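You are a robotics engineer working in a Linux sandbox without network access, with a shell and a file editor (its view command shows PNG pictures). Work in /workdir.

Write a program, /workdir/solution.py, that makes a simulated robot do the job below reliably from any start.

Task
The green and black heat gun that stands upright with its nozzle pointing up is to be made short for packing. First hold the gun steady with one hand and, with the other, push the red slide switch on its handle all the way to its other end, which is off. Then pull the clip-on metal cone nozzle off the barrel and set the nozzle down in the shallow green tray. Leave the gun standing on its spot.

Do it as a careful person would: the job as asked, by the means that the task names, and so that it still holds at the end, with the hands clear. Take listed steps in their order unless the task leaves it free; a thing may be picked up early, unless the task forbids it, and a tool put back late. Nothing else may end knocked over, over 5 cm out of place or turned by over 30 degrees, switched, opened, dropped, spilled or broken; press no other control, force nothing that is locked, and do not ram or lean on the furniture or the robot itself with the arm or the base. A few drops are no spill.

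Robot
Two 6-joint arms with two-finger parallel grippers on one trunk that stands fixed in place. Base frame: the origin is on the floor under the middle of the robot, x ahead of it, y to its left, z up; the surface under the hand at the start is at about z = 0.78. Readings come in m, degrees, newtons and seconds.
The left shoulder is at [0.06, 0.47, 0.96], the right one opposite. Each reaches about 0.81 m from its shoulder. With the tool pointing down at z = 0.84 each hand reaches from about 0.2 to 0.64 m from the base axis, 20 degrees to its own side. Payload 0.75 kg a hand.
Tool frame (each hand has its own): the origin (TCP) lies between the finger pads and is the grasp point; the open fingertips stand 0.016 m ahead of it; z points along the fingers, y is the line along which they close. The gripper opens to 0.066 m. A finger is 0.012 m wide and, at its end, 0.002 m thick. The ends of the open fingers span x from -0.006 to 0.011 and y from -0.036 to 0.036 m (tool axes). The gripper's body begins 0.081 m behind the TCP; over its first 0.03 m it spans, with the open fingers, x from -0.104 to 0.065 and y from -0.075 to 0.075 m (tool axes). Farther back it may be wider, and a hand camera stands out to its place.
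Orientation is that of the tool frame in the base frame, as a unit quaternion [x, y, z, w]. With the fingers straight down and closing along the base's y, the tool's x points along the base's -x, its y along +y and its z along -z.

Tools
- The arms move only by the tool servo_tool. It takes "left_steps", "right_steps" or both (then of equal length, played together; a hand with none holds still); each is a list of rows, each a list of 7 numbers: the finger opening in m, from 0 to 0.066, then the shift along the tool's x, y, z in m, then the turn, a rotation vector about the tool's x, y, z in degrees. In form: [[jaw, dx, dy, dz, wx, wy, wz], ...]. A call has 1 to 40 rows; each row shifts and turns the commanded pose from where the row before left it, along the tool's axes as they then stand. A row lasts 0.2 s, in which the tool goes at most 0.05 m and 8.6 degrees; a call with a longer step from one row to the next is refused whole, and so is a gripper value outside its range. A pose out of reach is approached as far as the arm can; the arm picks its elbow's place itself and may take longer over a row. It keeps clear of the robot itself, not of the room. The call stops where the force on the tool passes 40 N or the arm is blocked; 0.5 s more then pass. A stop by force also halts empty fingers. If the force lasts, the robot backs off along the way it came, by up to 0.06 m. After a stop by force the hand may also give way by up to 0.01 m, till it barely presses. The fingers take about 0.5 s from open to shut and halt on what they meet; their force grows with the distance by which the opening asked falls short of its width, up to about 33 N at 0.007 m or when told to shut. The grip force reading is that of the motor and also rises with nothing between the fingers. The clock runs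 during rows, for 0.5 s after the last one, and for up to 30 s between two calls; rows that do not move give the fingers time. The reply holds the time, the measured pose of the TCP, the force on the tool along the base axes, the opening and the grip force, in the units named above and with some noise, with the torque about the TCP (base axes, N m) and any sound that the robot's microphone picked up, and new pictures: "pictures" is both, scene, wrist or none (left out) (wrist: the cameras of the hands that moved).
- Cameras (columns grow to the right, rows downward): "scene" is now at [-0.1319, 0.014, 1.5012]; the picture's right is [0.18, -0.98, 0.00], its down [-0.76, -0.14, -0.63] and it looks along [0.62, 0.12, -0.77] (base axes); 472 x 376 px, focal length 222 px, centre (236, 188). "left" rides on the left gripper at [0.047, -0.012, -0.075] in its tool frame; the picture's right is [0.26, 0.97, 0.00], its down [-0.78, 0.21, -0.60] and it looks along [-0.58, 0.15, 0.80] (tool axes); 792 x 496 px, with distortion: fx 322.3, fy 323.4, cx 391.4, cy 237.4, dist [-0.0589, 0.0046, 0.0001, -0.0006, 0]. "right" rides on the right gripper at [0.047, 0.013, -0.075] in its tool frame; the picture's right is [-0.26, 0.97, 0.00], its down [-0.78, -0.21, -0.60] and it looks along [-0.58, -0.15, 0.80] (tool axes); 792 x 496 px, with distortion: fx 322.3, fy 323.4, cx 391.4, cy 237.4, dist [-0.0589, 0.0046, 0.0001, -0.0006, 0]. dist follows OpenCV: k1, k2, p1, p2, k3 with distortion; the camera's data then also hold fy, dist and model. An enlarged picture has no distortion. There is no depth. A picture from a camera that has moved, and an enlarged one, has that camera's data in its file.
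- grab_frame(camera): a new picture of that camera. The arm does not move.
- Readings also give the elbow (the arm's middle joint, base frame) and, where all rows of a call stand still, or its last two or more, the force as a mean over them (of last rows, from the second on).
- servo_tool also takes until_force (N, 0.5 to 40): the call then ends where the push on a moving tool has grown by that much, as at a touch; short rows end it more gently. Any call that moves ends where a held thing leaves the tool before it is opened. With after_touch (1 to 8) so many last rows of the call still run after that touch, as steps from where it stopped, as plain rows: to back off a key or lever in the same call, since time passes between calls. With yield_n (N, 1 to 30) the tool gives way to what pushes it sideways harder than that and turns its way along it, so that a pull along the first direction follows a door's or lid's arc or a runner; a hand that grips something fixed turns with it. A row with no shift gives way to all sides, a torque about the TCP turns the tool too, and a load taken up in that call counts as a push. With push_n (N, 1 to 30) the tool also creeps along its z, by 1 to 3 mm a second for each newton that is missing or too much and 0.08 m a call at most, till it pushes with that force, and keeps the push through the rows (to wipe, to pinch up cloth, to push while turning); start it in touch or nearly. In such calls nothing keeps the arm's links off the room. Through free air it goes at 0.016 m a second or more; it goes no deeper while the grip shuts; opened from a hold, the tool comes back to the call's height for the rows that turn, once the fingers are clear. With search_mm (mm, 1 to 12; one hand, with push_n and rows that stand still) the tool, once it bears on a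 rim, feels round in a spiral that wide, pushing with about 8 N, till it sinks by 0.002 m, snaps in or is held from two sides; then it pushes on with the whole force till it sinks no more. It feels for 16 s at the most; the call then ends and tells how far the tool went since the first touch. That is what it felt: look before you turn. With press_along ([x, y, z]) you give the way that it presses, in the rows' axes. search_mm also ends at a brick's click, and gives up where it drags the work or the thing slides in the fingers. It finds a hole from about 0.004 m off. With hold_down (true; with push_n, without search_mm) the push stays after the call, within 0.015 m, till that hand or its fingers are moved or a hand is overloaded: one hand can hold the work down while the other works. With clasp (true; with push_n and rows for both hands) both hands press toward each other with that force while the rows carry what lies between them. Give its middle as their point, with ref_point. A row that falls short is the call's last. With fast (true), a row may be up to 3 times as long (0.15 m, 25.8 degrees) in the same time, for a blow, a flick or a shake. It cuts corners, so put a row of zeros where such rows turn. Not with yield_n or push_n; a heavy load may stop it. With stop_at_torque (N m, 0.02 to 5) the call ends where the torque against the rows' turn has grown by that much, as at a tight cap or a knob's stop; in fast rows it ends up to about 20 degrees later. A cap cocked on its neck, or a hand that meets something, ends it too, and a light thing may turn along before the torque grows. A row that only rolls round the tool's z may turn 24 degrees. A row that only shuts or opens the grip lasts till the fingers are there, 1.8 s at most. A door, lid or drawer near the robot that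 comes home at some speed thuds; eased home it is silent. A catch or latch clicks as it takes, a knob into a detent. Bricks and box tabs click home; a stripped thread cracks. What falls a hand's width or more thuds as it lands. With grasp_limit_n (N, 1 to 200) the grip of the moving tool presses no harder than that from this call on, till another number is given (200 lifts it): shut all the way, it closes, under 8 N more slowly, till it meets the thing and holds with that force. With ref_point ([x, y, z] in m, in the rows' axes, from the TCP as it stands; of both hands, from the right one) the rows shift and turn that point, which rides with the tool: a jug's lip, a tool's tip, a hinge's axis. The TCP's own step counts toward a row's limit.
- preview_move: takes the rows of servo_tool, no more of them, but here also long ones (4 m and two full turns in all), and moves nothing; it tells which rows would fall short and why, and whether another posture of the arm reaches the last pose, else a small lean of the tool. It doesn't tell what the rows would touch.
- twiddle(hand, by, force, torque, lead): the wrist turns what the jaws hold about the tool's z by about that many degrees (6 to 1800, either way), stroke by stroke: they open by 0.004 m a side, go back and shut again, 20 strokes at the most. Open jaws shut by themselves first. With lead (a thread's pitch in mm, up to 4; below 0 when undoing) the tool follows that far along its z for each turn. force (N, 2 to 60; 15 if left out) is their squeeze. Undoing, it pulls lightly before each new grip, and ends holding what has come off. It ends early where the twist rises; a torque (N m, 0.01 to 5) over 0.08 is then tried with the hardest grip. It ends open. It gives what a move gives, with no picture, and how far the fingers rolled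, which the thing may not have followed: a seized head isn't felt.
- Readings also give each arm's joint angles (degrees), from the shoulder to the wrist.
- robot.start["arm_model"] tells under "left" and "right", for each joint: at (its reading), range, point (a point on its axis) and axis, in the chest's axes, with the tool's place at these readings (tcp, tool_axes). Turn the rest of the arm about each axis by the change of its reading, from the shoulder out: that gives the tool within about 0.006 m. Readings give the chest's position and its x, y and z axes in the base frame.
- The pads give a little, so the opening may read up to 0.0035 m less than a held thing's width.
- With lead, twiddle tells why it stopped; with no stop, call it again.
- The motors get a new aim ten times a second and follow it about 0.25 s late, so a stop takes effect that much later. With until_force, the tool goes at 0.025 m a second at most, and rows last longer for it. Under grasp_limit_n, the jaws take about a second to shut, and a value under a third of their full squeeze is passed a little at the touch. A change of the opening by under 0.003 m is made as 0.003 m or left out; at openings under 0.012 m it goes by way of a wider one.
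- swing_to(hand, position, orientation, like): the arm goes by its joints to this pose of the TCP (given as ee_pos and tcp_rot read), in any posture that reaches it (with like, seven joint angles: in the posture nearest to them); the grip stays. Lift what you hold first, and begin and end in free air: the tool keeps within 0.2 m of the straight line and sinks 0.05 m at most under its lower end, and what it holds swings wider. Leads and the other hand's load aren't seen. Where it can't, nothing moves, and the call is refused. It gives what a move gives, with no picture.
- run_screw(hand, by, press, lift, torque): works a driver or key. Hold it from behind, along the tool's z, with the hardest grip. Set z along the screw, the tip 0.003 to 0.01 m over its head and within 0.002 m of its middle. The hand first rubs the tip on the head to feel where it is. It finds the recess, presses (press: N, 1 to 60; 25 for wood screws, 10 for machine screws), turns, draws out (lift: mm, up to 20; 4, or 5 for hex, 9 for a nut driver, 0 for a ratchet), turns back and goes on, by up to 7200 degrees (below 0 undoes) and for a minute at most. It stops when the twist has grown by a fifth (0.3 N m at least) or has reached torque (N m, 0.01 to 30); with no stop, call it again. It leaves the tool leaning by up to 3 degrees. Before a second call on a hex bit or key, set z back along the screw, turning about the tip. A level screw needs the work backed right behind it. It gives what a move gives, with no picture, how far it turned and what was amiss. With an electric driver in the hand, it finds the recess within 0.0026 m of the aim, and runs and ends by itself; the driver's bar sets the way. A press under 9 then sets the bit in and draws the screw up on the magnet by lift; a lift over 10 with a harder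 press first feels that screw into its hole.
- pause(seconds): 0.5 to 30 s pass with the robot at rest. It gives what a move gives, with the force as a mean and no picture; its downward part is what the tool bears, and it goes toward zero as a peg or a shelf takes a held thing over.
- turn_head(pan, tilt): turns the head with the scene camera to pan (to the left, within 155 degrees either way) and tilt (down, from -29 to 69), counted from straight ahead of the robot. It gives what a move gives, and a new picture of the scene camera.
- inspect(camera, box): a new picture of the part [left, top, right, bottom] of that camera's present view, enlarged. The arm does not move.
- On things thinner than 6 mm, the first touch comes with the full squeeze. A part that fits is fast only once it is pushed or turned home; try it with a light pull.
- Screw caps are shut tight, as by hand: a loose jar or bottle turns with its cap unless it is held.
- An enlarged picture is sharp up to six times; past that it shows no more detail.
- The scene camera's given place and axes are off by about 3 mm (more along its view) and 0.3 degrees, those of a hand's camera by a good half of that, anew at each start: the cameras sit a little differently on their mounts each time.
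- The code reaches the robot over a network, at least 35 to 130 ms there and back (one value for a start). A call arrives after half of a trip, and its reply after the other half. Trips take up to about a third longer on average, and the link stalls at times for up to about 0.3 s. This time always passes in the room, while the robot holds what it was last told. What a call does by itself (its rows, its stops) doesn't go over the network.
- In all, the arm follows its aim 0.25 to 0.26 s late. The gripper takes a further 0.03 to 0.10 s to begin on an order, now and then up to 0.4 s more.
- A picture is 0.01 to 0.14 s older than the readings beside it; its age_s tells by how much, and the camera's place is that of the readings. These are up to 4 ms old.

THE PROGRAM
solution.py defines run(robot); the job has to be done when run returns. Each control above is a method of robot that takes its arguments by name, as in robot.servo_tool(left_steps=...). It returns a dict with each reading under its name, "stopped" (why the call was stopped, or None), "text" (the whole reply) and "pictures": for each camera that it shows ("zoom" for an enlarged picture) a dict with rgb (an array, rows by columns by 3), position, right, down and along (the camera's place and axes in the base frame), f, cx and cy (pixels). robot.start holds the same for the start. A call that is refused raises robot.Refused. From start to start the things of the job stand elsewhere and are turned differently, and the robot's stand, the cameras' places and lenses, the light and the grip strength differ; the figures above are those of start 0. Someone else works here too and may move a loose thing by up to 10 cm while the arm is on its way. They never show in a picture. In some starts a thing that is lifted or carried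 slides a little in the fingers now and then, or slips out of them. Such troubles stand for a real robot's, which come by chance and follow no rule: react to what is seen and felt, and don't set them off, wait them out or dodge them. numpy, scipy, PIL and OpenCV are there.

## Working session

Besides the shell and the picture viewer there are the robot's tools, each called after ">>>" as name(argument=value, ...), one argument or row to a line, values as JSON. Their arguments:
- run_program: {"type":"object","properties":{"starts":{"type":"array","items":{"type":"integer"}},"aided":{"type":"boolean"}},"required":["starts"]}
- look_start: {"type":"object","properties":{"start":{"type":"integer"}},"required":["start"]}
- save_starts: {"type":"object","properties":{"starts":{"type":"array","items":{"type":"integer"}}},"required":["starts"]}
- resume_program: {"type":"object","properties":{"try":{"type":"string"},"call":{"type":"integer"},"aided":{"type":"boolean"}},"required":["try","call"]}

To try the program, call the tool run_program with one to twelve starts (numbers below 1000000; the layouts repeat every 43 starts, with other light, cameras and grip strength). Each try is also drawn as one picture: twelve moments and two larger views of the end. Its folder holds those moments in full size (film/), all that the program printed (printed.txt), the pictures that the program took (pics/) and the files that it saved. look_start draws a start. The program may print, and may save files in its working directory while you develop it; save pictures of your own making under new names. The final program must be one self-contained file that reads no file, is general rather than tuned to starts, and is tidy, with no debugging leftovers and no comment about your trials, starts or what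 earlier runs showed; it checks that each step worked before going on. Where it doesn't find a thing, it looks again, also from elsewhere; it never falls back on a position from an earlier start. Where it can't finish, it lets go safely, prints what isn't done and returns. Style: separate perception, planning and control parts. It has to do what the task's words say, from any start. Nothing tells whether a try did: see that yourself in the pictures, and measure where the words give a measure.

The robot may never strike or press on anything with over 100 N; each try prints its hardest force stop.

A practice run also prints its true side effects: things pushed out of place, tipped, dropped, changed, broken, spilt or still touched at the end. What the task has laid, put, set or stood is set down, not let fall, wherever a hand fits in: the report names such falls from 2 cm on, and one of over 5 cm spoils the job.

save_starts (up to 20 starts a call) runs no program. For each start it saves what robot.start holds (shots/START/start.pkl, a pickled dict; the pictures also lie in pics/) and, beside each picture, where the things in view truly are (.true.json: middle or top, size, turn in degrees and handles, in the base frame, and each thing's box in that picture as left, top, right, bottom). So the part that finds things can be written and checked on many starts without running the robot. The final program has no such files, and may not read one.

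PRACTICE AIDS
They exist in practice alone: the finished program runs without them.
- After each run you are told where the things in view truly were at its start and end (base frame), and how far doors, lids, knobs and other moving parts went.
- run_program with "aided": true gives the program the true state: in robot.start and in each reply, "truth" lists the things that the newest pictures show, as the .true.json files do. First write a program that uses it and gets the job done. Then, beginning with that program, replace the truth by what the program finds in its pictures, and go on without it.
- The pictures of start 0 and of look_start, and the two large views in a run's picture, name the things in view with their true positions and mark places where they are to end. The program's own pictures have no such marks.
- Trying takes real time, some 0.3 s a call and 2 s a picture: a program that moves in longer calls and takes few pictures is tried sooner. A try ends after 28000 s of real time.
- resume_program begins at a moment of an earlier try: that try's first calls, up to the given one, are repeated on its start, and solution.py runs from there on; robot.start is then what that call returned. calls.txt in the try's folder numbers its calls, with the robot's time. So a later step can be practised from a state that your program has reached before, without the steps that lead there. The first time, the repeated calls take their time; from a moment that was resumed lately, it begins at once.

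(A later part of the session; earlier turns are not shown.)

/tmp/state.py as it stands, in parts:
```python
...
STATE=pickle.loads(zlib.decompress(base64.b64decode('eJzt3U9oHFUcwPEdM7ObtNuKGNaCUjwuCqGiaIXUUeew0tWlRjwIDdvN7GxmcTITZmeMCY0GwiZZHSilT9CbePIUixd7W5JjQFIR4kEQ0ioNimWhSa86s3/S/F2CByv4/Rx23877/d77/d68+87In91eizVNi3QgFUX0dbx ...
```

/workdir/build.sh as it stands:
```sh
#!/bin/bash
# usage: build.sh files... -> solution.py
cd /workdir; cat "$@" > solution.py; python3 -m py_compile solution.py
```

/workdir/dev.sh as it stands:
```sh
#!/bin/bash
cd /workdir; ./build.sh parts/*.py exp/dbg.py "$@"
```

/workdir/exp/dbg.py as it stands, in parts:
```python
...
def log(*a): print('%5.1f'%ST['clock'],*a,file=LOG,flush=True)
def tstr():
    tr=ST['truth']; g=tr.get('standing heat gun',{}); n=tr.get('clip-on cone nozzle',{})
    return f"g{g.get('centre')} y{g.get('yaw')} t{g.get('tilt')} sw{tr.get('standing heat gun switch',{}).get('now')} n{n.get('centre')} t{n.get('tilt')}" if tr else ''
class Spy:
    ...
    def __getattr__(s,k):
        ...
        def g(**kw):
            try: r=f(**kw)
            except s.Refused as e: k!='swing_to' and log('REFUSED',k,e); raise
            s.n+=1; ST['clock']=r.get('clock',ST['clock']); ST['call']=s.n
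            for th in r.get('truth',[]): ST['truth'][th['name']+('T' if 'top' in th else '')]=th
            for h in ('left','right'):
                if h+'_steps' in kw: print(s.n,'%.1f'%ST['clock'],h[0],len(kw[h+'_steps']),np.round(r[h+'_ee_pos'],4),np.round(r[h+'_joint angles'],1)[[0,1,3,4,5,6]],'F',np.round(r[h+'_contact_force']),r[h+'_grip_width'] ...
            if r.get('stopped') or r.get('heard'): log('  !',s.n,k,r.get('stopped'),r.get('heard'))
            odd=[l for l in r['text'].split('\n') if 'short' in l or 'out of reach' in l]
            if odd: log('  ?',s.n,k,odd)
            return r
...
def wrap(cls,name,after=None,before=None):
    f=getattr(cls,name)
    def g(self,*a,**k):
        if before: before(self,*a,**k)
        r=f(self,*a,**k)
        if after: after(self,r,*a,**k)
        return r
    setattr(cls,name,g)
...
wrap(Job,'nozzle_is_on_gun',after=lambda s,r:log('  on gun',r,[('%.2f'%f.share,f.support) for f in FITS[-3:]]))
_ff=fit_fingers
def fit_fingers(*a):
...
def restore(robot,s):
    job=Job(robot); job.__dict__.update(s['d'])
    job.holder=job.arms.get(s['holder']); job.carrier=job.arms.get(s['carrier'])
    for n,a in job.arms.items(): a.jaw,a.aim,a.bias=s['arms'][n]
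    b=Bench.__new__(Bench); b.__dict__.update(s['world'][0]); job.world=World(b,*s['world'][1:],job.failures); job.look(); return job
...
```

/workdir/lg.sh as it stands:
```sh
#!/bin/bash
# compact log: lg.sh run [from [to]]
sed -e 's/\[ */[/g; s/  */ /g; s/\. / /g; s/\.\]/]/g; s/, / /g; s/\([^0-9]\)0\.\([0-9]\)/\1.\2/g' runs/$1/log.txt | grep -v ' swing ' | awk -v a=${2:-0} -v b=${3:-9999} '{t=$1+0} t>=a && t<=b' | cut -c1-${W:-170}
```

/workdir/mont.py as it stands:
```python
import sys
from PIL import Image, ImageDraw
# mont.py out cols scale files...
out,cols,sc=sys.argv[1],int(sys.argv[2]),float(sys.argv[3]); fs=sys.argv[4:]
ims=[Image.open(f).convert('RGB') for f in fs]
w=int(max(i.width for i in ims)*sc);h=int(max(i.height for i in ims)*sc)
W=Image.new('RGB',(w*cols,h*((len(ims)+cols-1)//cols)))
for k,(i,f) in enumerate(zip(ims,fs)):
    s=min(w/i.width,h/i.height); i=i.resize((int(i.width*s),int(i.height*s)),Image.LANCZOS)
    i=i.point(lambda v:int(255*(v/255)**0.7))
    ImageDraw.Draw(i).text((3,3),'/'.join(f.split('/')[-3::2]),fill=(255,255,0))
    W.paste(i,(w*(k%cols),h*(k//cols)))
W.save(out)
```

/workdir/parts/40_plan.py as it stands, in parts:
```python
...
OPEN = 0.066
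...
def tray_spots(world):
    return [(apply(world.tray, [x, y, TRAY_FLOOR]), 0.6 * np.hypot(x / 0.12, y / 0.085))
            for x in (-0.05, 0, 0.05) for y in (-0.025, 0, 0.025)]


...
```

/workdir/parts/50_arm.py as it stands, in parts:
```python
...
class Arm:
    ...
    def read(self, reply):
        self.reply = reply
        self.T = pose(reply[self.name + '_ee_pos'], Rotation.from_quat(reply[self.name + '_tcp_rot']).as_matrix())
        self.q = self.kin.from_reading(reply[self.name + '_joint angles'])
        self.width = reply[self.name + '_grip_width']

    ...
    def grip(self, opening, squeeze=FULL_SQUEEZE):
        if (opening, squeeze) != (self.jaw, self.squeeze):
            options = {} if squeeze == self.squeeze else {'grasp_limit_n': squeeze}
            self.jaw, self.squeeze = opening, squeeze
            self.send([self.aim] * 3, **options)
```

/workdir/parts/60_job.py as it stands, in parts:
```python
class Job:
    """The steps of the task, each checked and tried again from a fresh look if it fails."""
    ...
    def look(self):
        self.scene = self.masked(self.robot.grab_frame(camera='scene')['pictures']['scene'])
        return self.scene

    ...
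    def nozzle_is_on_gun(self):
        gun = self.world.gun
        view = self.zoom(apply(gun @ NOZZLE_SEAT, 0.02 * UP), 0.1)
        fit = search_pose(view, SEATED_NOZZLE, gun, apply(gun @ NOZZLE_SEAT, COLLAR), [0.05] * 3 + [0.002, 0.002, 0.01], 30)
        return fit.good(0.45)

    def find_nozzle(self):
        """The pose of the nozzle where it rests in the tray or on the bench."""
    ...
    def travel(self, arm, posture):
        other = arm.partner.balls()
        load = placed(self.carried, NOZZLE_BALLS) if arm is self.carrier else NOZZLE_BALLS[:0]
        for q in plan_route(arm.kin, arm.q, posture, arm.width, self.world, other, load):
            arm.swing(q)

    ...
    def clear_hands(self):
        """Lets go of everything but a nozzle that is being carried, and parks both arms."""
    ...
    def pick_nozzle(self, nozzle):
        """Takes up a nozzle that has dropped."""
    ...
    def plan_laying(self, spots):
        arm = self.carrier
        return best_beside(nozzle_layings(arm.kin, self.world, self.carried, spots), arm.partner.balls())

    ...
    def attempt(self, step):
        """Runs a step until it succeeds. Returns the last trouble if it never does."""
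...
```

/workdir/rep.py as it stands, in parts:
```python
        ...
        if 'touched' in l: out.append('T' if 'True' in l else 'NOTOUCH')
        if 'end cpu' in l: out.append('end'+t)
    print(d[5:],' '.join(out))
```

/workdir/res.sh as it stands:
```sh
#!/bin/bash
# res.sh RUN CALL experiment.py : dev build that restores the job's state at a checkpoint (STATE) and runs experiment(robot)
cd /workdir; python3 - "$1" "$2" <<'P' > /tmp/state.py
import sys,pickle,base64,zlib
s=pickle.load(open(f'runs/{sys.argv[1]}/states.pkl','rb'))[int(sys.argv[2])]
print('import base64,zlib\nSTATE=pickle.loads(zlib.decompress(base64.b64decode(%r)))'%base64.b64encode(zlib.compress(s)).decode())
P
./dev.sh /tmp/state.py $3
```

>>> run_program(
  starts=[10,2,3,4,7,9,11,13,15,16],
  aided=true,
)

```text
start 10: the program ran to its end; ended at 148 s after 153 calls; force stops 0; side effects: none; picture: runs/032_start10/film.png
truly, at the start (base frame, m): standing heat gun middle [0.389, -0.134, 0.906], turned -112.0 degrees; standing heat gun switch middle [0.379, -0.13, 0.868], slid to 0.016 (shut 0.0, open 0.016); clip-on cone nozzle middle [0.449, -0.159, 1.046], turned -112.0 degrees; passed tray top [0.524, 0.144, 0.784], turned -100.0 degrees
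truly, at the end (base frame, m): standing heat gun middle [0.39, -0.137, 0.906], turned -113.0 degrees; standing heat gun switch middle [0.393, -0.138, 0.874], slid to 0.0 (shut 0.0, open 0.016); clip-on cone nozzle middle [0.548, 0.102, 0.814], turned -113.0 degrees; passed tray top [0.523, 0.147, 0.784], turned -99.0 degrees
truly, parts that move: standing heat gun switch slides from 0 (shut) to 16 (open) mm: 16 at the start, -0 to 16 on the way, 0 at the end

start 2: the program ran to its end; ended at 185 s after 174 calls; force stops 0; side effects: none; picture: runs/032_start2/film.png
truly, at the start (base frame, m): standing heat gun middle [0.397, -0.016, 0.906], turned -142.0 degrees; standing heat gun switch middle [0.391, -0.007, 0.868], slid to 0.016 (shut 0.0, open 0.016); clip-on cone nozzle middle [0.437, -0.067, 1.046], turned -142.0 degrees; passed tray top [0.327, 0.224, 0.784], turned -13.0 degrees; parts tray middle [0.446, -0.5, 0.84], turned 89.0 degrees; passed tray middle [0.327, 0.224, 0.795], turned -13.0 degrees
truly, at the end (base frame, m): standing heat gun middle [0.401, -0.016, 0.906], turned -142.0 degrees; standing heat gun switch middle [0.403, -0.019, 0.874], slid to 0.0 (shut 0.0, open 0.016); clip-on cone nozzle middle [0.386, 0.239, 0.814], turned 7.0 degrees; passed tray top [0.329, 0.222, 0.784], turned -13.0 degrees; parts tray middle [0.446, -0.5, 0.84], turned 89.0 degrees
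truly, parts that move: standing heat gun switch slides from 0 (shut) to 16 (open) mm: 16 at the start, -0 to 16 on the way, 0 at the end
trouble: the left arm was stopped: stopped in row 12 (left hand): the held thing left the tool; the commanded pose is now the measured one

start 3: the program ran to its end; ended at 145 s after 148 calls; force stops 0; side effects: none; picture: runs/032_start3/film.png
truly, at the start (base frame, m): standing heat gun middle [0.389, -0.08, 0.906], turned 105.0 degrees; standing heat gun switch middle [0.399, -0.077, 0.868], slid to 0.016 (shut 0.0, open 0.016); clip-on cone nozzle middle [0.326, -0.096, 1.046], turned 105.0 degrees; passed tray top [0.366, 0.271, 0.784], turned -8.0 degrees; passed tray middle [0.366, 0.271, 0.795], turned -8.0 degrees
truly, at the end (base frame, m): standing heat gun middle [0.386, -0.078, 0.906], turned 105.0 degrees; clip-on cone nozzle middle [0.427, 0.281, 0.814], turned -155.0 degrees; passed tray top [0.37, 0.277, 0.784], turned -7.0 degrees; parts tray middle [0.44, -0.434, 0.84], turned 89.0 degrees
truly, parts that move: standing heat gun switch slides from 0 (shut) to 16 (open) mm: 16 at the start, -0 to 16 on the way, 0 at the end

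start 4: the program ran to its end; ended at 174 s after 169 calls; force stops 0; side effects: none; picture: runs/032_start4/film.png
truly, at the start (base frame, m): standing heat gun middle [0.404, -0.045, 0.906], turned 3.0 degrees; standing heat gun switch middle [0.405, -0.056, 0.868], slid to 0.016 (shut 0.0, open 0.016); clip-on cone nozzle middle [0.401, 0.02, 1.046], turned 3.0 degrees; passed tray top [0.363, 0.216, 0.784], turned -116.0 degrees; passed tray middle [0.363, 0.216, 0.795], turned -116.0 degrees
truly, at the end (base frame, m): standing heat gun middle [0.408, -0.044, 0.906], turned 3.0 degrees; standing heat gun switch middle [0.408, -0.04, 0.874], slid to 0.0 (shut 0.0, open 0.016); clip-on cone nozzle middle [0.34, 0.168, 0.814], turned -32.0 degrees; passed tray top [0.354, 0.22, 0.784], turned -117.0 degrees; parts tray middle [0.44, -0.45, 0.84], turned 89.0 degrees; tied cord bundle middle [0.689, -0.592, 1.335], turned 80.0 degrees
truly, parts that move: standing heat gun switch slides from 0 (shut) to 16 (open) mm: 16 at the start, -0 to 16 on the way, 0 at the end

start 7: the program ran to its end; ended at 150 s after 155 calls; force stops 0; side effects: none; picture: runs/032_start7/film.png
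truly, at the start (base frame, m): standing heat gun middle [0.397, -0.114, 0.906], turned 109.0 degrees; clip-on cone nozzle middle [0.336, -0.135, 1.046], turned 109.0 degrees; passed tray top [0.387, 0.164, 0.784], turned -177.0 degrees
truly, at the end (base frame, m): standing heat gun middle [0.397, -0.113, 0.906], turned 109.0 degrees; standing heat gun switch middle [0.394, -0.115, 0.874], slid to 0.0 (shut 0.0, open 0.016); clip-on cone nozzle middle [0.427, 0.182, 0.814], turned -133.0 degrees; passed tray top [0.388, 0.163, 0.784], turned -177.0 degrees; parts tray middle [0.44, -0.516, 0.84], turned 89.0 degrees
truly, parts that move: standing heat gun switch slides from 0 (shut) to 16 (open) mm: 16 at the start, -0 to 16 on the way, 0 at the end

start 9: the program ran to its end; ended at 164 s after 165 calls; force stops 0; side effects: none; picture: runs/032_start9/film.png
truly, at the start (base frame, m): standing heat gun middle [0.344, -0.003, 0.906], turned -5.0 degrees; standing heat gun switch middle [0.343, -0.013, 0.868], slid to 0.016 (shut 0.0, open 0.016); clip-on cone nozzle middle [0.349, 0.062, 1.046], turned -5.0 degrees; passed tray top [0.447, 0.29, 0.784], turned 115.0 degrees; parts tray middle [0.44, -0.483, 0.84], turned 89.0 degrees; passed tray middle [0.447, 0.29, 0.795], turned 115.0 degrees
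truly, at the end (base frame, m): standing heat gun middle [0.348, -0.004, 0.906], turned -6.0 degrees; standing heat gun switch middle [0.349, 0.0, 0.874], slid to 0.0 (shut 0.0, open 0.016); clip-on cone nozzle middle [0.431, 0.238, 0.814], turned 14.0 degrees; passed tray top [0.437, 0.288, 0.784], turned 114.0 degrees; parts tray middle [0.44, -0.483, 0.84], turned 89.0 degrees
truly, parts that move: standing heat gun switch slides from 0 (shut) to 16 (open) mm: 16 at the start, -0 to 16 on the way, 0 at the end

start 11: the program ran to its end; ended at 149 s after 145 calls; force stops 0; side effects: none; picture: runs/032_start11/film.png
truly, at the start (base frame, m): standing heat gun middle [0.417, -0.046, 0.906], turned -49.0 degrees; standing heat gun switch middle [0.409, -0.053, 0.868], slid to 0.016 (shut 0.0, open 0.016); clip-on cone nozzle middle [0.466, -0.004, 1.046], turned -49.0 degrees; passed tray top [0.334, 0.227, 0.784], turned 13.0 degrees; passed tray middle [0.334, 0.227, 0.795], turned 13.0 degrees
truly, at the end (base frame, m): standing heat gun middle [0.416, -0.05, 0.906], turned -49.0 degrees; standing heat gun switch middle [0.419, -0.047, 0.874], slid to 0.0 (shut 0.0, open 0.016); clip-on cone nozzle middle [0.39, 0.22, 0.814], turned 25.0 degrees; passed tray top [0.335, 0.227, 0.784], turned 13.0 degrees; parts tray middle [0.39, -0.516, 0.84], turned 89.0 degrees
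truly, parts that move: standing heat gun switch slides from 0 (shut) to 16 (open) mm: 16 at the start, -0 to 16 on the way, 0 at the end

start 13: the program ran to its end; ended at 144 s after 137 calls; force stops 0; side effects: none; picture: runs/032_start13/film.png
truly, at the start (base frame, m): standing heat gun middle [0.346, -0.108, 0.906], turned 92.0 degrees; standing heat gun switch middle [0.357, -0.107, 0.868], slid to 0.016 (shut 0.0, open 0.016); clip-on cone nozzle middle [0.281, -0.11, 1.046], turned 92.0 degrees; passed tray top [0.37, 0.303, 0.784], turned 114.0 degrees; passed tray middle [0.37, 0.303, 0.795], turned 114.0 degrees
truly, at the end (base frame, m): standing heat gun middle [0.347, -0.105, 0.906], turned 92.0 degrees; clip-on cone nozzle middle [0.378, 0.247, 0.814], turned 118.0 degrees; passed tray top [0.37, 0.3, 0.784], turned 114.0 degrees; parts tray middle [0.39, -0.527, 0.84], turned 89.0 degrees
truly, parts that move: standing heat gun switch slides from 0 (shut) to 16 (open) mm: 16 at the start, -0 to 16 on the way, 0 at the end

start 15: the program ran to its end; ended at 180 s after 169 calls; force stops 0; side effects: none; picture: runs/032_start15/film.png
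truly, at the start (base frame, m): standing heat gun middle [0.458, -0.056, 0.906], turned 17.0 degrees; standing heat gun switch middle [0.461, -0.067, 0.868], slid to 0.016 (shut 0.0, open 0.016); clip-on cone nozzle middle [0.439, 0.006, 1.046], turned 17.0 degrees; passed tray top [0.491, 0.229, 0.784], turned -151.0 degrees; passed tray middle [0.491, 0.229, 0.795], turned -151.0 degrees
truly, at the end (base frame, m): standing heat gun middle [0.46, -0.057, 0.906], turned 17.0 degrees; standing heat gun switch middle [0.459, -0.054, 0.874], slid to 0.0 (shut 0.0, open 0.016); clip-on cone nozzle middle [0.537, 0.253, 0.814], turned 129.0 degrees; passed tray top [0.493, 0.229, 0.784], turned -151.0 degrees
truly, parts that move: standing heat gun switch slides from 0 (shut) to 16 (open) mm: 16 at the start, -0 to 16 on the way, 0 at the end

start 16: the program ran to its end; ended at 143 s after 136 calls; force stops 0; side effects: none; picture: runs/032_start16/film.png
truly, at the start (base frame, m): standing heat gun middle [0.36, -0.044, 0.906], turned 103.0 degrees; standing heat gun switch middle [0.371, -0.041, 0.868], slid to 0.016 (shut 0.0, open 0.016); clip-on cone nozzle middle [0.297, -0.059, 1.046], turned 103.0 degrees; passed tray top [0.424, 0.309, 0.784], turned -42.0 degrees; passed tray middle [0.424, 0.309, 0.795], turned -42.0 degrees
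truly, at the end (base frame, m): standing heat gun middle [0.358, -0.042, 0.906], turned 105.0 degrees; standing heat gun switch middle [0.354, -0.043, 0.874], slid to 0.0 (shut 0.0, open 0.016); clip-on cone nozzle middle [0.452, 0.256, 0.814], turned 132.0 degrees; passed tray top [0.424, 0.307, 0.784], turned -42.0 degrees; parts tray middle [0.39, -0.549, 0.84], turned 89.0 degrees
truly, parts that move: standing heat gun switch slides from 0 (shut) to 16 (open) mm: 16 at the start, -0 to 16 on the way, 0 at the end
```

```bash
cd /workdir && python3 rep.py 032
```

```text
032_start10 R0.4 L0.1 c0 c0 p14/F8 L3.4 pop24 t4/1 t41/36 T t39/35 t6/0 end147.5
032_start11 R0.8 L0.1 c6 c9 p16/F12 L0.3 pop14 t6/0 t18/17 T t14/14 end148.8
032_start13 R0.2 L0.1 c14 c14 p17/F17 L0.3 pop14 t2/1 t21/17 T t3/0 end143.4
032_start15 L0.0 R0.1 c4 c7 p16/F11 R0.5 L0.1 pop14 t2/1 t14/13 T t4/1 end179.4
032_start16 R0.2 L0.1 c8 c8 p14/F16 L0.1 pop14 t3/0 t13/11 T t7/4 end142.2
032_start2 R0.2 L0.0 c10 c10 p16/F12 L0.7 pop18 <103.5 STOP stopped in row 12 (left hand): the held thing left the tool; the commanded pose is now the> [103.5 the left arm was stopped: stopped in row 12 (left ] PICK L1.8 t110/109 t27/26 T t19/16 end184.2
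032_start3 R0.2 L0.1 c12 c12 p15/F15 L0.4 pop14 t5/1 t21/19 T t5/3 end144.5
032_start4 L0.0 R0.0 c6 c9 p18/F12 R0.5 L0.2 pop12 t3/1 t14/15 T t6/6 end173.2
032_start7 R0.4 L0.2 c17 c21 p19/F24 L0.8 pop16 t5/1 t24/20 T t19/15 end150.0
032_start9 L0.0 R0.0 c8 c11 p18/F14 R0.1 L0.1 pop14 t3/1 t6/5 T t6/5 end164.0
```

```bash
cd /workdir && W=175 ./lg.sh 032_start2 98 165 | grep -v 'press\|clear_hands'
```

```text
103.5 ! 102 servo_tool stopped in row 12 (left hand): the held thing left the tool; the commanded pose is now the measured one thud thud
103.5 TROUBLE the left arm was stopped: stopped in row 12 (left hand): the held thing left the tool; the commanded pose is now the measured one g[.404 -.019 .906] y-143.0 t0 s
109.4 grip right .066 .0659 .1 g[.401 -.016 .906] y-142.0 t0 sw.0 n[.493 .106 .795] t109
118.0 survey call 110
119.2 scene ov 31 .76 169 [.4459 -.0639] yaw 216.9 g[.401 -.016 .906] y-142.0 t0 sw.0 n[.493 .106 .795] t109
119.2 survey call 112
121.6 scene ov 32 .75 165 [.4459 -.0639] yaw 217.0 g[.401 -.016 .906] y-142.0 t0 sw.0 n[.493 .106 .795] t109
121.6 on gun False [('.29' 49) ('.30' 53) ('.32' 65)]
121.6 find_nozzle call 115
121.6 nozzle ov 33 .75 76 [.5009 .1121 .7944] [.1782 .9313 -.3176] g[.401 -.016 .906] y-142.0 t0 sw.0 n[.493 .106 .795] t109
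121.6 pick_nozzle call 117
121.6 approach left 1.8(az-101 p56 r180) q[30 50 69 39 56 88]
126.4 grip left .066 .0659 .0 g[.401 -.016 .906] y-142.0 t0 sw.0 n[.493 .106 .795] t109
126.4 fingers [2.6 -.2 -1.6] 77
129.5 fingers [3.2 -0 -.7] 68
129.5 grip left .066 .0659 .0 g[.401 -.016 .906] y-142.0 t0 sw.0 n[.493 .106 .795] t109
130.7 ov 34 l .55 55 3 [-7.9 -3.4 5.7] [-.6 .9 .5] F [-16 7 1] 
132.5 ov 35 l .53 63 1 [.7 .5 -1.1] [-.3 0 .1] F [2 0 5] 
134.1 ov 36 l .54 77 1 [1 -.1 -0 ] [-0 -0 0] F [-9 6 4] 
135.5 ov 37 l .67 109 1 [.3 .2 -0 ] [-.8 .3 .1] F [-16 9 4] 
139.9 ov 38 l .70 133 1 [-0 .1 .2] [.4 .1 0 ] F [3 -4 -9] 
139.9 arrived call 135 g[.401 -.016 .906] y-142.0 t0 sw.0 n[.493 .106 .795] t109
141.5 grip left .0 .0387 32.5 g[.401 -.016 .906] y-142.0 t0 sw.0 n[.493 .107 .796] t109
143.7 lay_nozzle call 137
143.7 held ov 39 .87 112 tilt 110 [2.4 .2 .8] z .8750 g[.401 -.016 .906] y-142.0 t0 sw.0 n[.495 .106 .865] t109
143.7 laying 2.1 2.1(az11 p40 r-0) q[54 27 128 88 -44 -33] [-.0509 -.0252 .0208]
151.5 held ov 40 .80 107 tilt 27 [.7 .2 .3] z .8636 g[.401 -.016 .906] y-142.0 t0 sw.0 n[.404 .246 .883] t26
```

View /workdir/runs/032_start2/film.png

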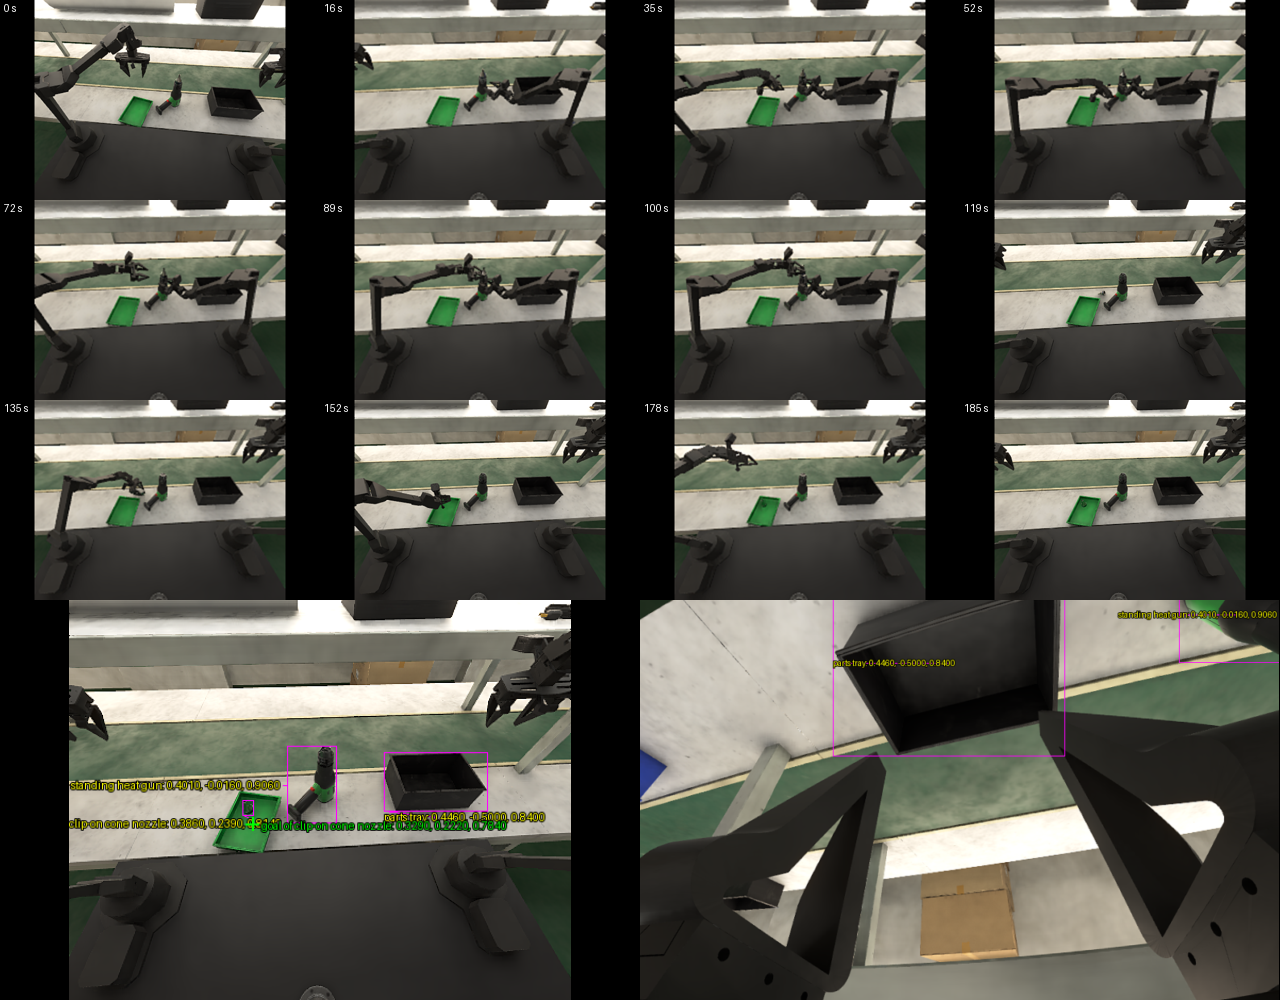

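```bash
cd /workdir && cat > exp/drop.py <<'P'

def experiment(robot):
    job=restore(robot,STATE); rng=np.random.default_rng(int(1e4*job.world.gun[0,3]))
    arm=job.carrier; q0=arm.q.copy(); q1=job.plan_laying(tray_spots(job.world))[1]
    q1=q0 if q1 is None else q1.postures[-1]
    for i in range(4):
        try:
            if i:
                job.pick_nozzle(job.find_nozzle())
                if job.carrier is not arm: job.attempt(job.nozzle_to_tray); continue
            job.travel(arm,q0+(q1-q0)*(0,0.15,0.35,0.7)[i])
        except Trouble as e: log('skip'); 
        if job.carrier is None: job.clear_hands(); continue
        arm.grip(OPEN); robot.pause(seconds=2); job.carrier=None; job.look(); log('DROP',i,arm.T[:3,3],'bench',job.world.bench.near,tstr())
        t=job.attempt(job.nozzle_to_tray); log('RESULT',t,tstr())
        if t: break
P
python3 - <<'P'
s=open('/workdir/rep.py').read()
s=s.replace("        if 'end cpu'","        if 'DROP' in l or 'RESULT' in l: out.append(('\\n   DROP ' if 'DROP' in l else '=> '+l.split('RESULT')[1].split(' g[')[0]+' ')+'n['+l.split(' n[')[-1])\n        if 'on gun' in l: out.append('ongun:'+max(re.findall(r\"'(.*?)'\",l),default=''))\n        if 'end cpu'")
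open('/workdir/rep.py','w').write(s)
s=open('/workdir/exp/dbg.py').read()
s=s.replace("_ff=fit_fingers","wrap(Job,'survey',after=lambda s,r:ST.get('asked') or (ST.update(asked=1),s.nozzle_is_on_gun()))\n_ff=fit_fingers")
open('/workdir/exp/dbg.py','w').write(s)
P
grep -H 'lay_nozzle call' runs/032*/log.txt | sed 's/runs.//; s/.log.txt//' | tr '\n' ';'; ./res.sh 032_start11 $(grep -m1 'lay_nozzle call' runs/032_start11/log.txt | awk '{print $NF}') exp/drop.py
```

```text
032_start10:102.1 lay_nozzle call 112;032_start11:103.3 lay_nozzle call 105;032_start13: 91.1 lay_nozzle call 93;032_start15:133.2 lay_nozzle call 131;032_start16: 98.8 lay_nozzle call 99;032_start2:143.7 lay_nozzle call 137;032_start3: 97.7 lay_nozzle call 105;032_start4:133.3 lay_nozzle call 135;032_start7:106.2 lay_nozzle call 117;032_start9:126.6 lay_nozzle call 132;
```

>>> resume_program(
  try="032_start11",
  call=105,
  aided=true,
)

```text
start 11: the program ran to its end; ended at 332 s after 286 calls; force stops 0; side effects: gun stand/cap tipped; pcb passed was pushed out of place; gun stand/cap is still touched; gun stand/cap was dropped, not set down; picture: runs/033_start11/film.png
truly, at the start (base frame, m): standing heat gun middle [0.417, -0.046, 0.906], turned -49.0 degrees; standing heat gun switch middle [0.409, -0.053, 0.868], slid to 0.016 (shut 0.0, open 0.016); clip-on cone nozzle middle [0.466, -0.004, 1.046], turned -49.0 degrees; passed tray top [0.334, 0.227, 0.784], turned 13.0 degrees; passed tray middle [0.334, 0.227, 0.795], turned 13.0 degrees
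truly, at the end (base frame, m): standing heat gun middle [0.416, -0.05, 0.906], turned -50.0 degrees; standing heat gun switch middle [0.42, -0.047, 0.874], slid to 0.0 (shut 0.0, open 0.016); clip-on cone nozzle middle [0.209, -0.218, 0.795], turned -115.0 degrees; passed tray top [0.335, 0.161, 0.784], turned 18.0 degrees; parts tray middle [0.39, -0.516, 0.84], turned 89.0 degrees
truly, parts that move: standing heat gun switch slides from 0 (shut) to 16 (open) mm: 16 at the start, -0 to 16 on the way, 0 at the end
trouble: the tray has been moved
trouble: the nozzle is not in sight
trouble: the nozzle is not in sight
trouble: the nozzle is not in sight
trouble: the nozzle is not in sight
trouble: the nozzle is not in sight
trouble: the nozzle is not in sight
```

```bash
cd /workdir && python3 rep.py 033; ./res.sh 032_start13 93 exp/drop.py
```

```text
033_start11 <106.9 thud> 
   DROP n[0.533, 0.265, 0.795] t109 ongun:0.35 ongun:0.33 PICK L6.5 t108/109 t54/57 T t51/54 t22/24 =>  None n[0.378, 0.225, 0.814] t0 PICK L0.5 <206.2 thud> 
   DROP n[0.364, 0.301, 0.799] t109 ongun:0.32 PICK L5.2 t109/108 <244.8 thud> [246.0 the tray has been moved] ongun:0.34 [254.1 the nozzle is not in sight] ongun:0.34 [268.1 the nozzle is not in sight] ongun:0.31 [281.8 the nozzle is not in sight] ongun:0.35 [295.6 the nozzle is not in sight] ongun:0.33 [309.5 the nozzle is not in sight] ongun:0.35 [323.0 the nozzle is not in sight] =>  the nozzle is not in sight n[0.209, -0.218, 0.795] t98 end323.0
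```

>>> resume_program(
  try="032_start13",
  call=93,
  aided=true,
)

```text
start 13: the program ran to its end; ended at 212 s after 133 calls; force stops 0; side effects: gun stand/cap was dropped, not set down; picture: runs/034_start13/film.png
truly, at the start (base frame, m): standing heat gun middle [0.346, -0.108, 0.906], turned 92.0 degrees; standing heat gun switch middle [0.357, -0.107, 0.868], slid to 0.016 (shut 0.0, open 0.016); clip-on cone nozzle middle [0.281, -0.11, 1.046], turned 92.0 degrees; passed tray top [0.37, 0.303, 0.784], turned 114.0 degrees; passed tray middle [0.37, 0.303, 0.795], turned 114.0 degrees
truly, at the end (base frame, m): standing heat gun middle [0.347, -0.104, 0.906], turned 92.0 degrees; clip-on cone nozzle middle [0.556, 0.159, 0.815], turned 74.0 degrees; passed tray top [0.37, 0.303, 0.784], turned 114.0 degrees; passed tray middle [0.37, 0.303, 0.795], turned 114.0 degrees; parts tray middle [0.39, -0.527, 0.84], turned 89.0 degrees
truly, parts that move: standing heat gun switch slides from 0 (shut) to 16 (open) mm: 16 at the start, -0 to 16 on the way, 0 at the end
trouble: the left camera does not show the work where it should be
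trouble: the left camera does not show the work where it should be
trouble: the left camera does not show the work where it should be
trouble: the nozzle is not in sight
trouble: the left camera does not show the work where it should be
trouble: the left camera does not show the work where it should be
trouble: the left camera does not show the work where it should be
```

```bash
cd /workdir && python3 rep.py 034; ./res.sh 032_start10 112 exp/drop.py
```

```text
034_start13 <94.6 thud, thud> 
   DROP n[0.556, 0.159, 0.815] t17 ongun:0.36 ongun:0.36 PICK L7.9 [120.0 the left camera does not show the work where it sh] ongun:0.33 PICK L8.9 [135.8 the left camera does not show the work where it sh] ongun:0.35 PICK L9.9 [151.6 the left camera does not show the work where it sh] ongun:0.34 [160.5 the nozzle is not in sight] ongun:0.34 PICK L10.9 [179.3 the left camera does not show the work where it sh] ongun:0.30 PICK L11.5 [195.7 the left camera does not show the work where it sh] ongun:0.35 PICK L11.9 [211.7 the left camera does not show the work where it sh] =>  the left camera does not show the work where it should be n[0.556, 0.159, 0.815] t17 end211.7
```

>>> resume_program(
  try="032_start10",
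  call=112,
  aided=true,
)

```text
start 10: the program ran to its end; ended at 300 s after 299 calls; force stops 0; side effects: gun stand/cap on the floor; gun stand/cap was dropped, not set down; picture: runs/035_start10/film.png
truly, at the start (base frame, m): standing heat gun middle [0.389, -0.134, 0.906], turned -112.0 degrees; standing heat gun switch middle [0.379, -0.13, 0.868], slid to 0.016 (shut 0.0, open 0.016); clip-on cone nozzle middle [0.449, -0.159, 1.046], turned -112.0 degrees; passed tray top [0.524, 0.144, 0.784], turned -100.0 degrees
truly, at the end (base frame, m): standing heat gun middle [0.39, -0.137, 0.906], turned -113.0 degrees; standing heat gun switch middle [0.393, -0.138, 0.874], slid to 0.0 (shut 0.0, open 0.016); clip-on cone nozzle middle [0.273, 0.452, 0.03], turned 72.0 degrees; passed tray top [0.525, 0.145, 0.784], turned -100.0 degrees
truly, parts that move: standing heat gun switch slides from 0 (shut) to 16 (open) mm: 16 at the start, -0 to 16 on the way, 0 at the end
trouble: the nozzle is not in sight
trouble: the nozzle is not in sight
trouble: the nozzle is not in sight
trouble: the nozzle is not in sight
trouble: the nozzle is not in sight
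trouble: the nozzle is not in sight
trouble: the nozzle is not in sight
```

```bash
cd /workdir && python3 rep.py 035
```

```text
035_start10 <105.4 thud, thud, thud> 
   DROP n[0.321, 0.275, 0.795] t109 ongun:0.37 ongun:0.32 PICK L1.3 t106/109 t25/21 T t22/18 =>  None n[0.556, 0.108, 0.814] t0 PICK L1.1 <207.9 thud, thud> <210.4 thud> 
   DROP n[0.273, 0.452, 0.03] t0 ongun:0.35 [215.5 the nozzle is not in sight] ongun:0.38 [228.0 the nozzle is not in sight] ongun:0.35 [240.4 the nozzle is not in sight] ongun:0.36 [252.8 the nozzle is not in sight] ongun:0.37 [265.6 the nozzle is not in sight] ongun:0.36 [278.6 the nozzle is not in sight] ongun:0.35 [291.3 the nozzle is not in sight] =>  the nozzle is not in sight n[0.273, 0.452, 0.03] t0 end291.3
```

```bash
cd /workdir && W=175 ./lg.sh 033_start11 206 256 | grep -v 'press\|clear_hands\|fingers\|survey\|scene'; W=175 ./lg.sh 034_start13 100 121 | grep -v 'press\|clear_hands\|fingers\|survey\|scene'
```

```text
206.2 ! 98 servo_tool None thud
206.2 grip left .066 .0655 .0 g[.416 -.05 .906] y-49.0 t0 sw.0 n[.364 .301 .799] t109
208.8 DROP 1 [.4389 .0861 1.0199] bench .21000000000000005 g[.416 -.05 .906] y-49.0 t0 sw.0 n[.364 .301 .799] t109
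212.2 on gun False [('.32' 55) ('.28' 53) ('.32' 65)]
212.2 find_nozzle call 104
212.2 nozzle ov 23 .70 83 [.3649 .3023 .7982] [-.9372 .1436 -.3177] g[.416 -.05 .906] y-49.0 t0 sw.0 n[.364 .301 .799] t109
212.2 pick_nozzle call 106
212.2 approach left 5.2(az31 p66 r-142) q[40 17 125 -39 37 -114]
212.2 grip left .066 .0655 .0 g[.416 -.05 .906] y-49.0 t0 sw.0 n[.364 .301 .799] t109
217.1 grip left .066 .0655 .0 g[.416 -.05 .906] y-49.0 t0 sw.0 n[.364 .301 .799] t109
218.3 ov 24 l .49 47 3 [-.5 -5 2.3] [.4 -1.5 -3.5] F [2 -2 5] 
220.1 ov 25 l .58 67 1 [-2.2 -.6 1.8] [.2 -.2 -.8] F [2 -4 7] 
221.7 ov 26 l .62 82 1 [-1.4 -.3 0 ] [.1 .4 -.2] F [2 -4 6] 
226.1 ov 27 l .62 95 1 [-.3 -.3 .3] [0 0 .1] F [-0 3 -10] 
230.5 ov 28 l .51 88 1 [-.6 -.2 .1] [.1 .3 .4] F [5 -4 -7] 
231.7 ov 29 l .56 96 1 [.1 .2 .1] [.2 -.1 -.1] F [-2 2 -10] 
231.7 arrived call 127 g[.416 -.05 .906] y-49.0 t0 sw.0 n[.364 .301 .799] t109
237.9 grip left .0 .0438 33.1 g[.416 -.05 .906] y-49.0 t0 sw.0 n[.366 .298 .802] t109
240.3 lay_nozzle call 129
240.3 held ov 30 .56 84 tilt 109 [3.1 .7 8.1] z .8869 g[.416 -.05 .906] y-49.0 t0 sw.0 n[.364 .296 .869] t108
240.3 laying 3.8 3.8(az-8 p40 r0) q[53 25 134 65 -37 -26] [.0457 -.0242 .0211]
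244.8 ! 131 swing_to None thud
246.0 TROUBLE the tray has been moved g[.416 -.05 .906] y-50.0 t0 sw.0 n[.21 -.218 .795] t99
254.1 on gun False [('.32' 55) ('.29' 56) ('.34' 69)]
254.1 find_nozzle call 140
254.1 nozzle ov 33 .17 20 [.5177 .226 .7941] [-.9349 -.1591 -.3173] g[.416 -.05 .906] y-50.0 t0 sw.0 n[.21 -.218 .795] t98
254.1 nozzle ov 34 .19 23 [.5179 .3341 .7941] [-.9358 -.1532 -.3175] g[.416 -.05 .906] y-50.0 t0 sw.0 n[.21 -.218 .795] t98
254.1 nozzle ov 35 .18 19 [.5179 -.1494 .7941] [-.9479 .0283 -.3173] g[.416 -.05 .906] y-50.0 t0 sw.0 n[.21 -.218 .795] t98
254.1 nozzle ov 36 .23 26 [.5181 .1259 .7941] [-.9405 .1215 -.3173] g[.416 -.05 .906] y-50.0 t0 sw.0 n[.21 -.218 .795] t98
254.1 nozzle ov 37 .19 22 [.5176 .2239 .7941] [-.9208 -.2267 -.3173] g[.416 -.05 .906] y-50.0 t0 sw.0 n[.21 -.218 .795] t98
254.1 nozzle ov 38 .21 24 [.5178 -.2777 .7941] [-.9358 .1535 -.3173] g[.416 -.05 .906] y-50.0 t0 sw.0 n[.21 -.218 .795] t98
254.1 nozzle ov 39 .19 20 [.5178 -.1525 .7941] [-.9479 .0296 -.3173] g[.416 -.05 .906] y-50.0 t0 sw.0 n[.21 -.218 .795] t98
254.1 nozzle ov 40 .23 23 [.214 -.2004 .794 ] [-.0103 .9483 -.3172] g[.416 -.05 .906] y-50.0 t0 sw.0 n[.21 -.218 .795] t98
254.1 nozzle ov 41 .18 24 [.5179 .4635 .7941] [-.9416 -.1131 -.3173] g[.416 -.05 .906] y-50.0 t0 sw.0 n[.21 -.218 .795] t98
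254.1 nozzle ov 42 .23 29 [.5497 .5043 .7941] [.8426 .4351 -.3174] g[.416 -.05 .906] y-50.0 t0 sw.0 n[.21 -.218 .795] t98
254.1 nozzle ov 43 .17 19 [.5179 .2153 .7941] [-.9464 -.0599 -.3172] g[.416 -.05 .906] y-50.0 t0 sw.0 n[.21 -.218 .795] t98
254.1 nozzle ov 44 .20 29 [.5174 .8288 .7941] [-.9133 -.2554 -.3174] g[.416 -.05 .906] y-50.0 t0 sw.0 n[.21 -.218 .795] t98
254.1 nozzle ov 45 .12 18 [.5201 .6651 .7941] [-.9305 -.1831 -.3174] g[.416 -.05 .906] y-50.0 t0 sw.0 n[.21 -.218 .795] t98
254.1 nozzle ov 46 .15 23 [.573 .7748 .7941] [-.0669 .9458 -.3179] g[.416 -.05 .906] y-50.0 t0 sw.0 n[.21 -.218 .795] t98
254.1 TROUBLE the nozzle is not in sight g[.416 -.05 .906] y-50.0 t0 sw.0 n[.21 -.218 .795] t98
103.5 grip right .066 .066 .1 g[.347 -.104 .906] y92.0 t0 sw.0 n[.556 .159 .815] t17
113.1 on gun False [('.36' 68) ('.28' 54) ('.31' 59)]
113.1 on gun False [('.36' 67) ('.28' 55) ('.29' 55)]
113.1 find_nozzle call 17
113.1 nozzle ov 2 .42 42 [.5734 .1651 .7939] [.9052 .2816 -.3183] g[.347 -.104 .906] y92.0 t0 sw.0 n[.556 .159 .815] t17
113.1 pick_nozzle call 19
113.1 approach left 7.9(az-84 p75 r-106) q[28 52 57 14 63 44]
113.1 grip left .066 .0656 .0 g[.347 -.104 .906] y92.0 t0 sw.0 n[.556 .159 .815] t17
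118.8 grip left .066 .0656 .0 g[.347 -.104 .906] y92.0 t0 sw.0 n[.556 .159 .815] t17
120.0 TROUBLE the left camera does not show the work where it should be g[.347 -.104 .906] y92.0 t0 sw.0 n[.556 .159 .815] t17
120.0 ov 3 l .29 26 3 [14 1.5 -2.5] [-.5 .2 -1.2] F [-18 8 1] 
```

```bash
cd /workdir && python3 mont.py /tmp/m.png 3 0.6 runs/033_start11/ov0{28,29,30,40}.jpg runs/034_start13/ov00{2,3}.jpg
```

```text
(no output)
```

View /tmp/m.png

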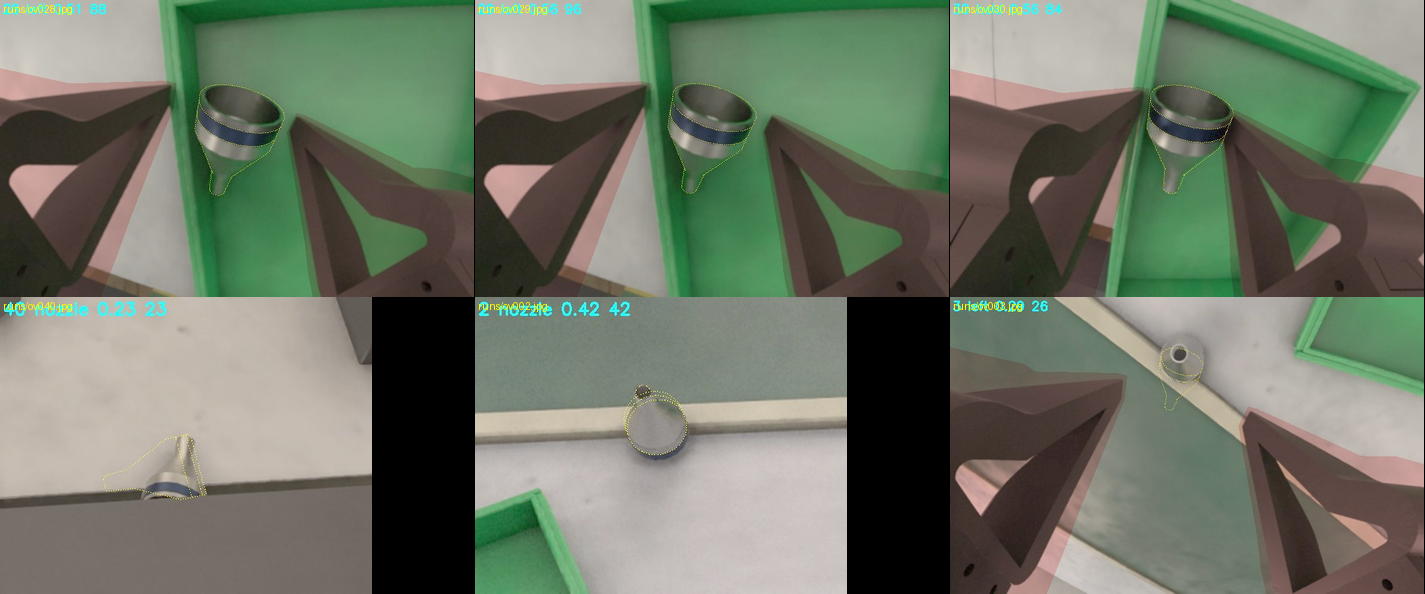

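```bash
cd /workdir; cat > /tmp/e.py <<'P'

def experiment(robot):
    job=Job(robot); arm=job.arms['left']
    for x in (0.10,0.15,0.17,0.19,0.21):
        d=arm.T[:3,:3].T
        first=d@(np.array([x,0.15,0.95])-arm.T[:3,3])
        r=robot.preview_move(left_steps=[[0.0,*first.tolist(),0,0,0]]+[[0.0,*(d@[0,0,-0.01]).tolist(),0,0,0]]*22)
        print(x,r['text'][:330].replace('\n',' '))
P
sed -i 's/s.n+=1; ST/s.n+=1; r.setdefault("text",""); ST/' exp/dbg.py; ./dev.sh /tmp/e.py
```

```text
(no output)
```

>>> run_program(
  starts=[11],
  aided=true,
)

```text
start 11: the program crashed; ended at 0 s after 1 calls; force stops 0; side effects: none; picture: runs/036_start11/film.png
truly, at the start (base frame, m): standing heat gun middle [0.417, -0.046, 0.906], turned -49.0 degrees; standing heat gun switch middle [0.409, -0.053, 0.868], slid to 0.016 (shut 0.0, open 0.016); clip-on cone nozzle middle [0.466, -0.004, 1.046], turned -49.0 degrees; passed tray top [0.334, 0.227, 0.784], turned 13.0 degrees; passed tray middle [0.334, 0.227, 0.795], turned 13.0 degrees
truly, at the end (base frame, m): standing heat gun middle [0.417, -0.046, 0.906], turned -49.0 degrees; standing heat gun switch middle [0.409, -0.053, 0.868], slid to 0.016 (shut 0.0, open 0.016); clip-on cone nozzle middle [0.466, -0.004, 1.046], turned -49.0 degrees; passed tray top [0.334, 0.227, 0.784], turned 13.0 degrees; passed tray middle [0.334, 0.227, 0.795], turned 13.0 degrees
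truly, parts that move: standing heat gun switch slides from 0 (shut) to 16 (open) mm: 16 at the start, 16 to 16 on the way, 16 at the end
Traceback (most recent call last):
  File "solution.py", line 1877, in run
    try: (globals().get('experiment') or _run)(Spy(robot))
         ~~~~~~~~~~~~~~~~~~~~~~~~~~~~~~~~~~~~~^^^^^^^^^^^^
  File "solution.py", line 1885, in experiment
    r=robot.preview_move(left_steps=[[0.0,*first.tolist(),0,0,0]]+[[0.0,*(d@[0,0,-0.01]).tolist(),0,0,0]]*22)
  File "solution.py", line 1785, in g
    if h+'_steps' in kw: print(s.n,'%.1f'%ST['clock'],h[0],len(kw[h+'_steps']),np.round(r[h+'_ee_pos'],4),np.round(r[h+'_joint angles'],1)[[0,1,3,4,5,6]],'F',np.round(r[h+'_contact_force']),r[h+'_grip_width'],np.round(1000*np.sum(np.array(kw[h+'_steps'])[:,1:4],axis=0),1),file=MOV,flush=True)
                                                                                        ~^^^^^^^^^^^^^
KeyError: 'left_ee_pos'
```

```bash
cd /workdir && sed -i "s/if h+'_steps' in kw: print/if h+'_steps' in kw and k=='servo_tool': print/" exp/dbg.py; ./dev.sh /tmp/e.py
```

```text
(no output)
```

>>> run_program(
  starts=[11],
  aided=true,
)

```text
start 11: the program ran to its end; ended at 1 s after 5 calls; force stops 0; side effects: none; picture: runs/037_start11/film.png
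truly, at the start (base frame, m): standing heat gun middle [0.417, -0.046, 0.906], turned -49.0 degrees; standing heat gun switch middle [0.409, -0.053, 0.868], slid to 0.016 (shut 0.0, open 0.016); clip-on cone nozzle middle [0.466, -0.004, 1.046], turned -49.0 degrees; passed tray top [0.334, 0.227, 0.784], turned 13.0 degrees; passed tray middle [0.334, 0.227, 0.795], turned 13.0 degrees
truly, at the end (base frame, m): standing heat gun middle [0.417, -0.046, 0.906], turned -49.0 degrees; standing heat gun switch middle [0.409, -0.053, 0.868], slid to 0.016 (shut 0.0, open 0.016); clip-on cone nozzle middle [0.466, -0.004, 1.046], turned -49.0 degrees; passed tray top [0.334, 0.227, 0.784], turned 13.0 degrees; passed tray middle [0.334, 0.227, 0.795], turned 13.0 degrees
truly, parts that move: standing heat gun switch slides from 0 (shut) to 16 (open) mm: 16 at the start, 16 to 16 on the way, 16 at the end
0.1 left hand would fall short: row 12, 13, 14, 15, 16, 17, 18, 19, 20, 21, 22, 23 (row 12: the arm would meet the robot's body; short by 0.008 m and 0.0 degrees; no clear posture reaches the last pose from here)
0.15 left hand would fall short: row 12, 13, 14, 15, 16, 17, 18, 19, 20, 21, 22, 23 (row 12: the arm would meet the robot's body; short by 0.007 m and 0.0 degrees; no clear posture reaches the last pose from here)
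0.17 left hand would fall short: row 12, 13, 14, 15, 16, 17, 18, 19, 20, 21, 22, 23 (row 12: the arm would meet the robot's body; short by 0.007 m and 0.0 degrees; no clear posture reaches the last pose from here)
0.19 left hand would fall short: row 15, 16, 17, 18, 19, 20, 21, 22, 23 (row 15: the arm would meet the robot's body; short by 0.01 m and 0.0 degrees; no clear posture reaches the last pose from here)
0.21 left hand would fall short: row 21, 22, 23 (row 21: the arm would meet the robot's body; short by 0.01 m and 0.0 degrees; no clear posture reaches the last pose from here; it does with the tool turned by [-21.0, 21.0, 0.0] degrees about the base axes)
```

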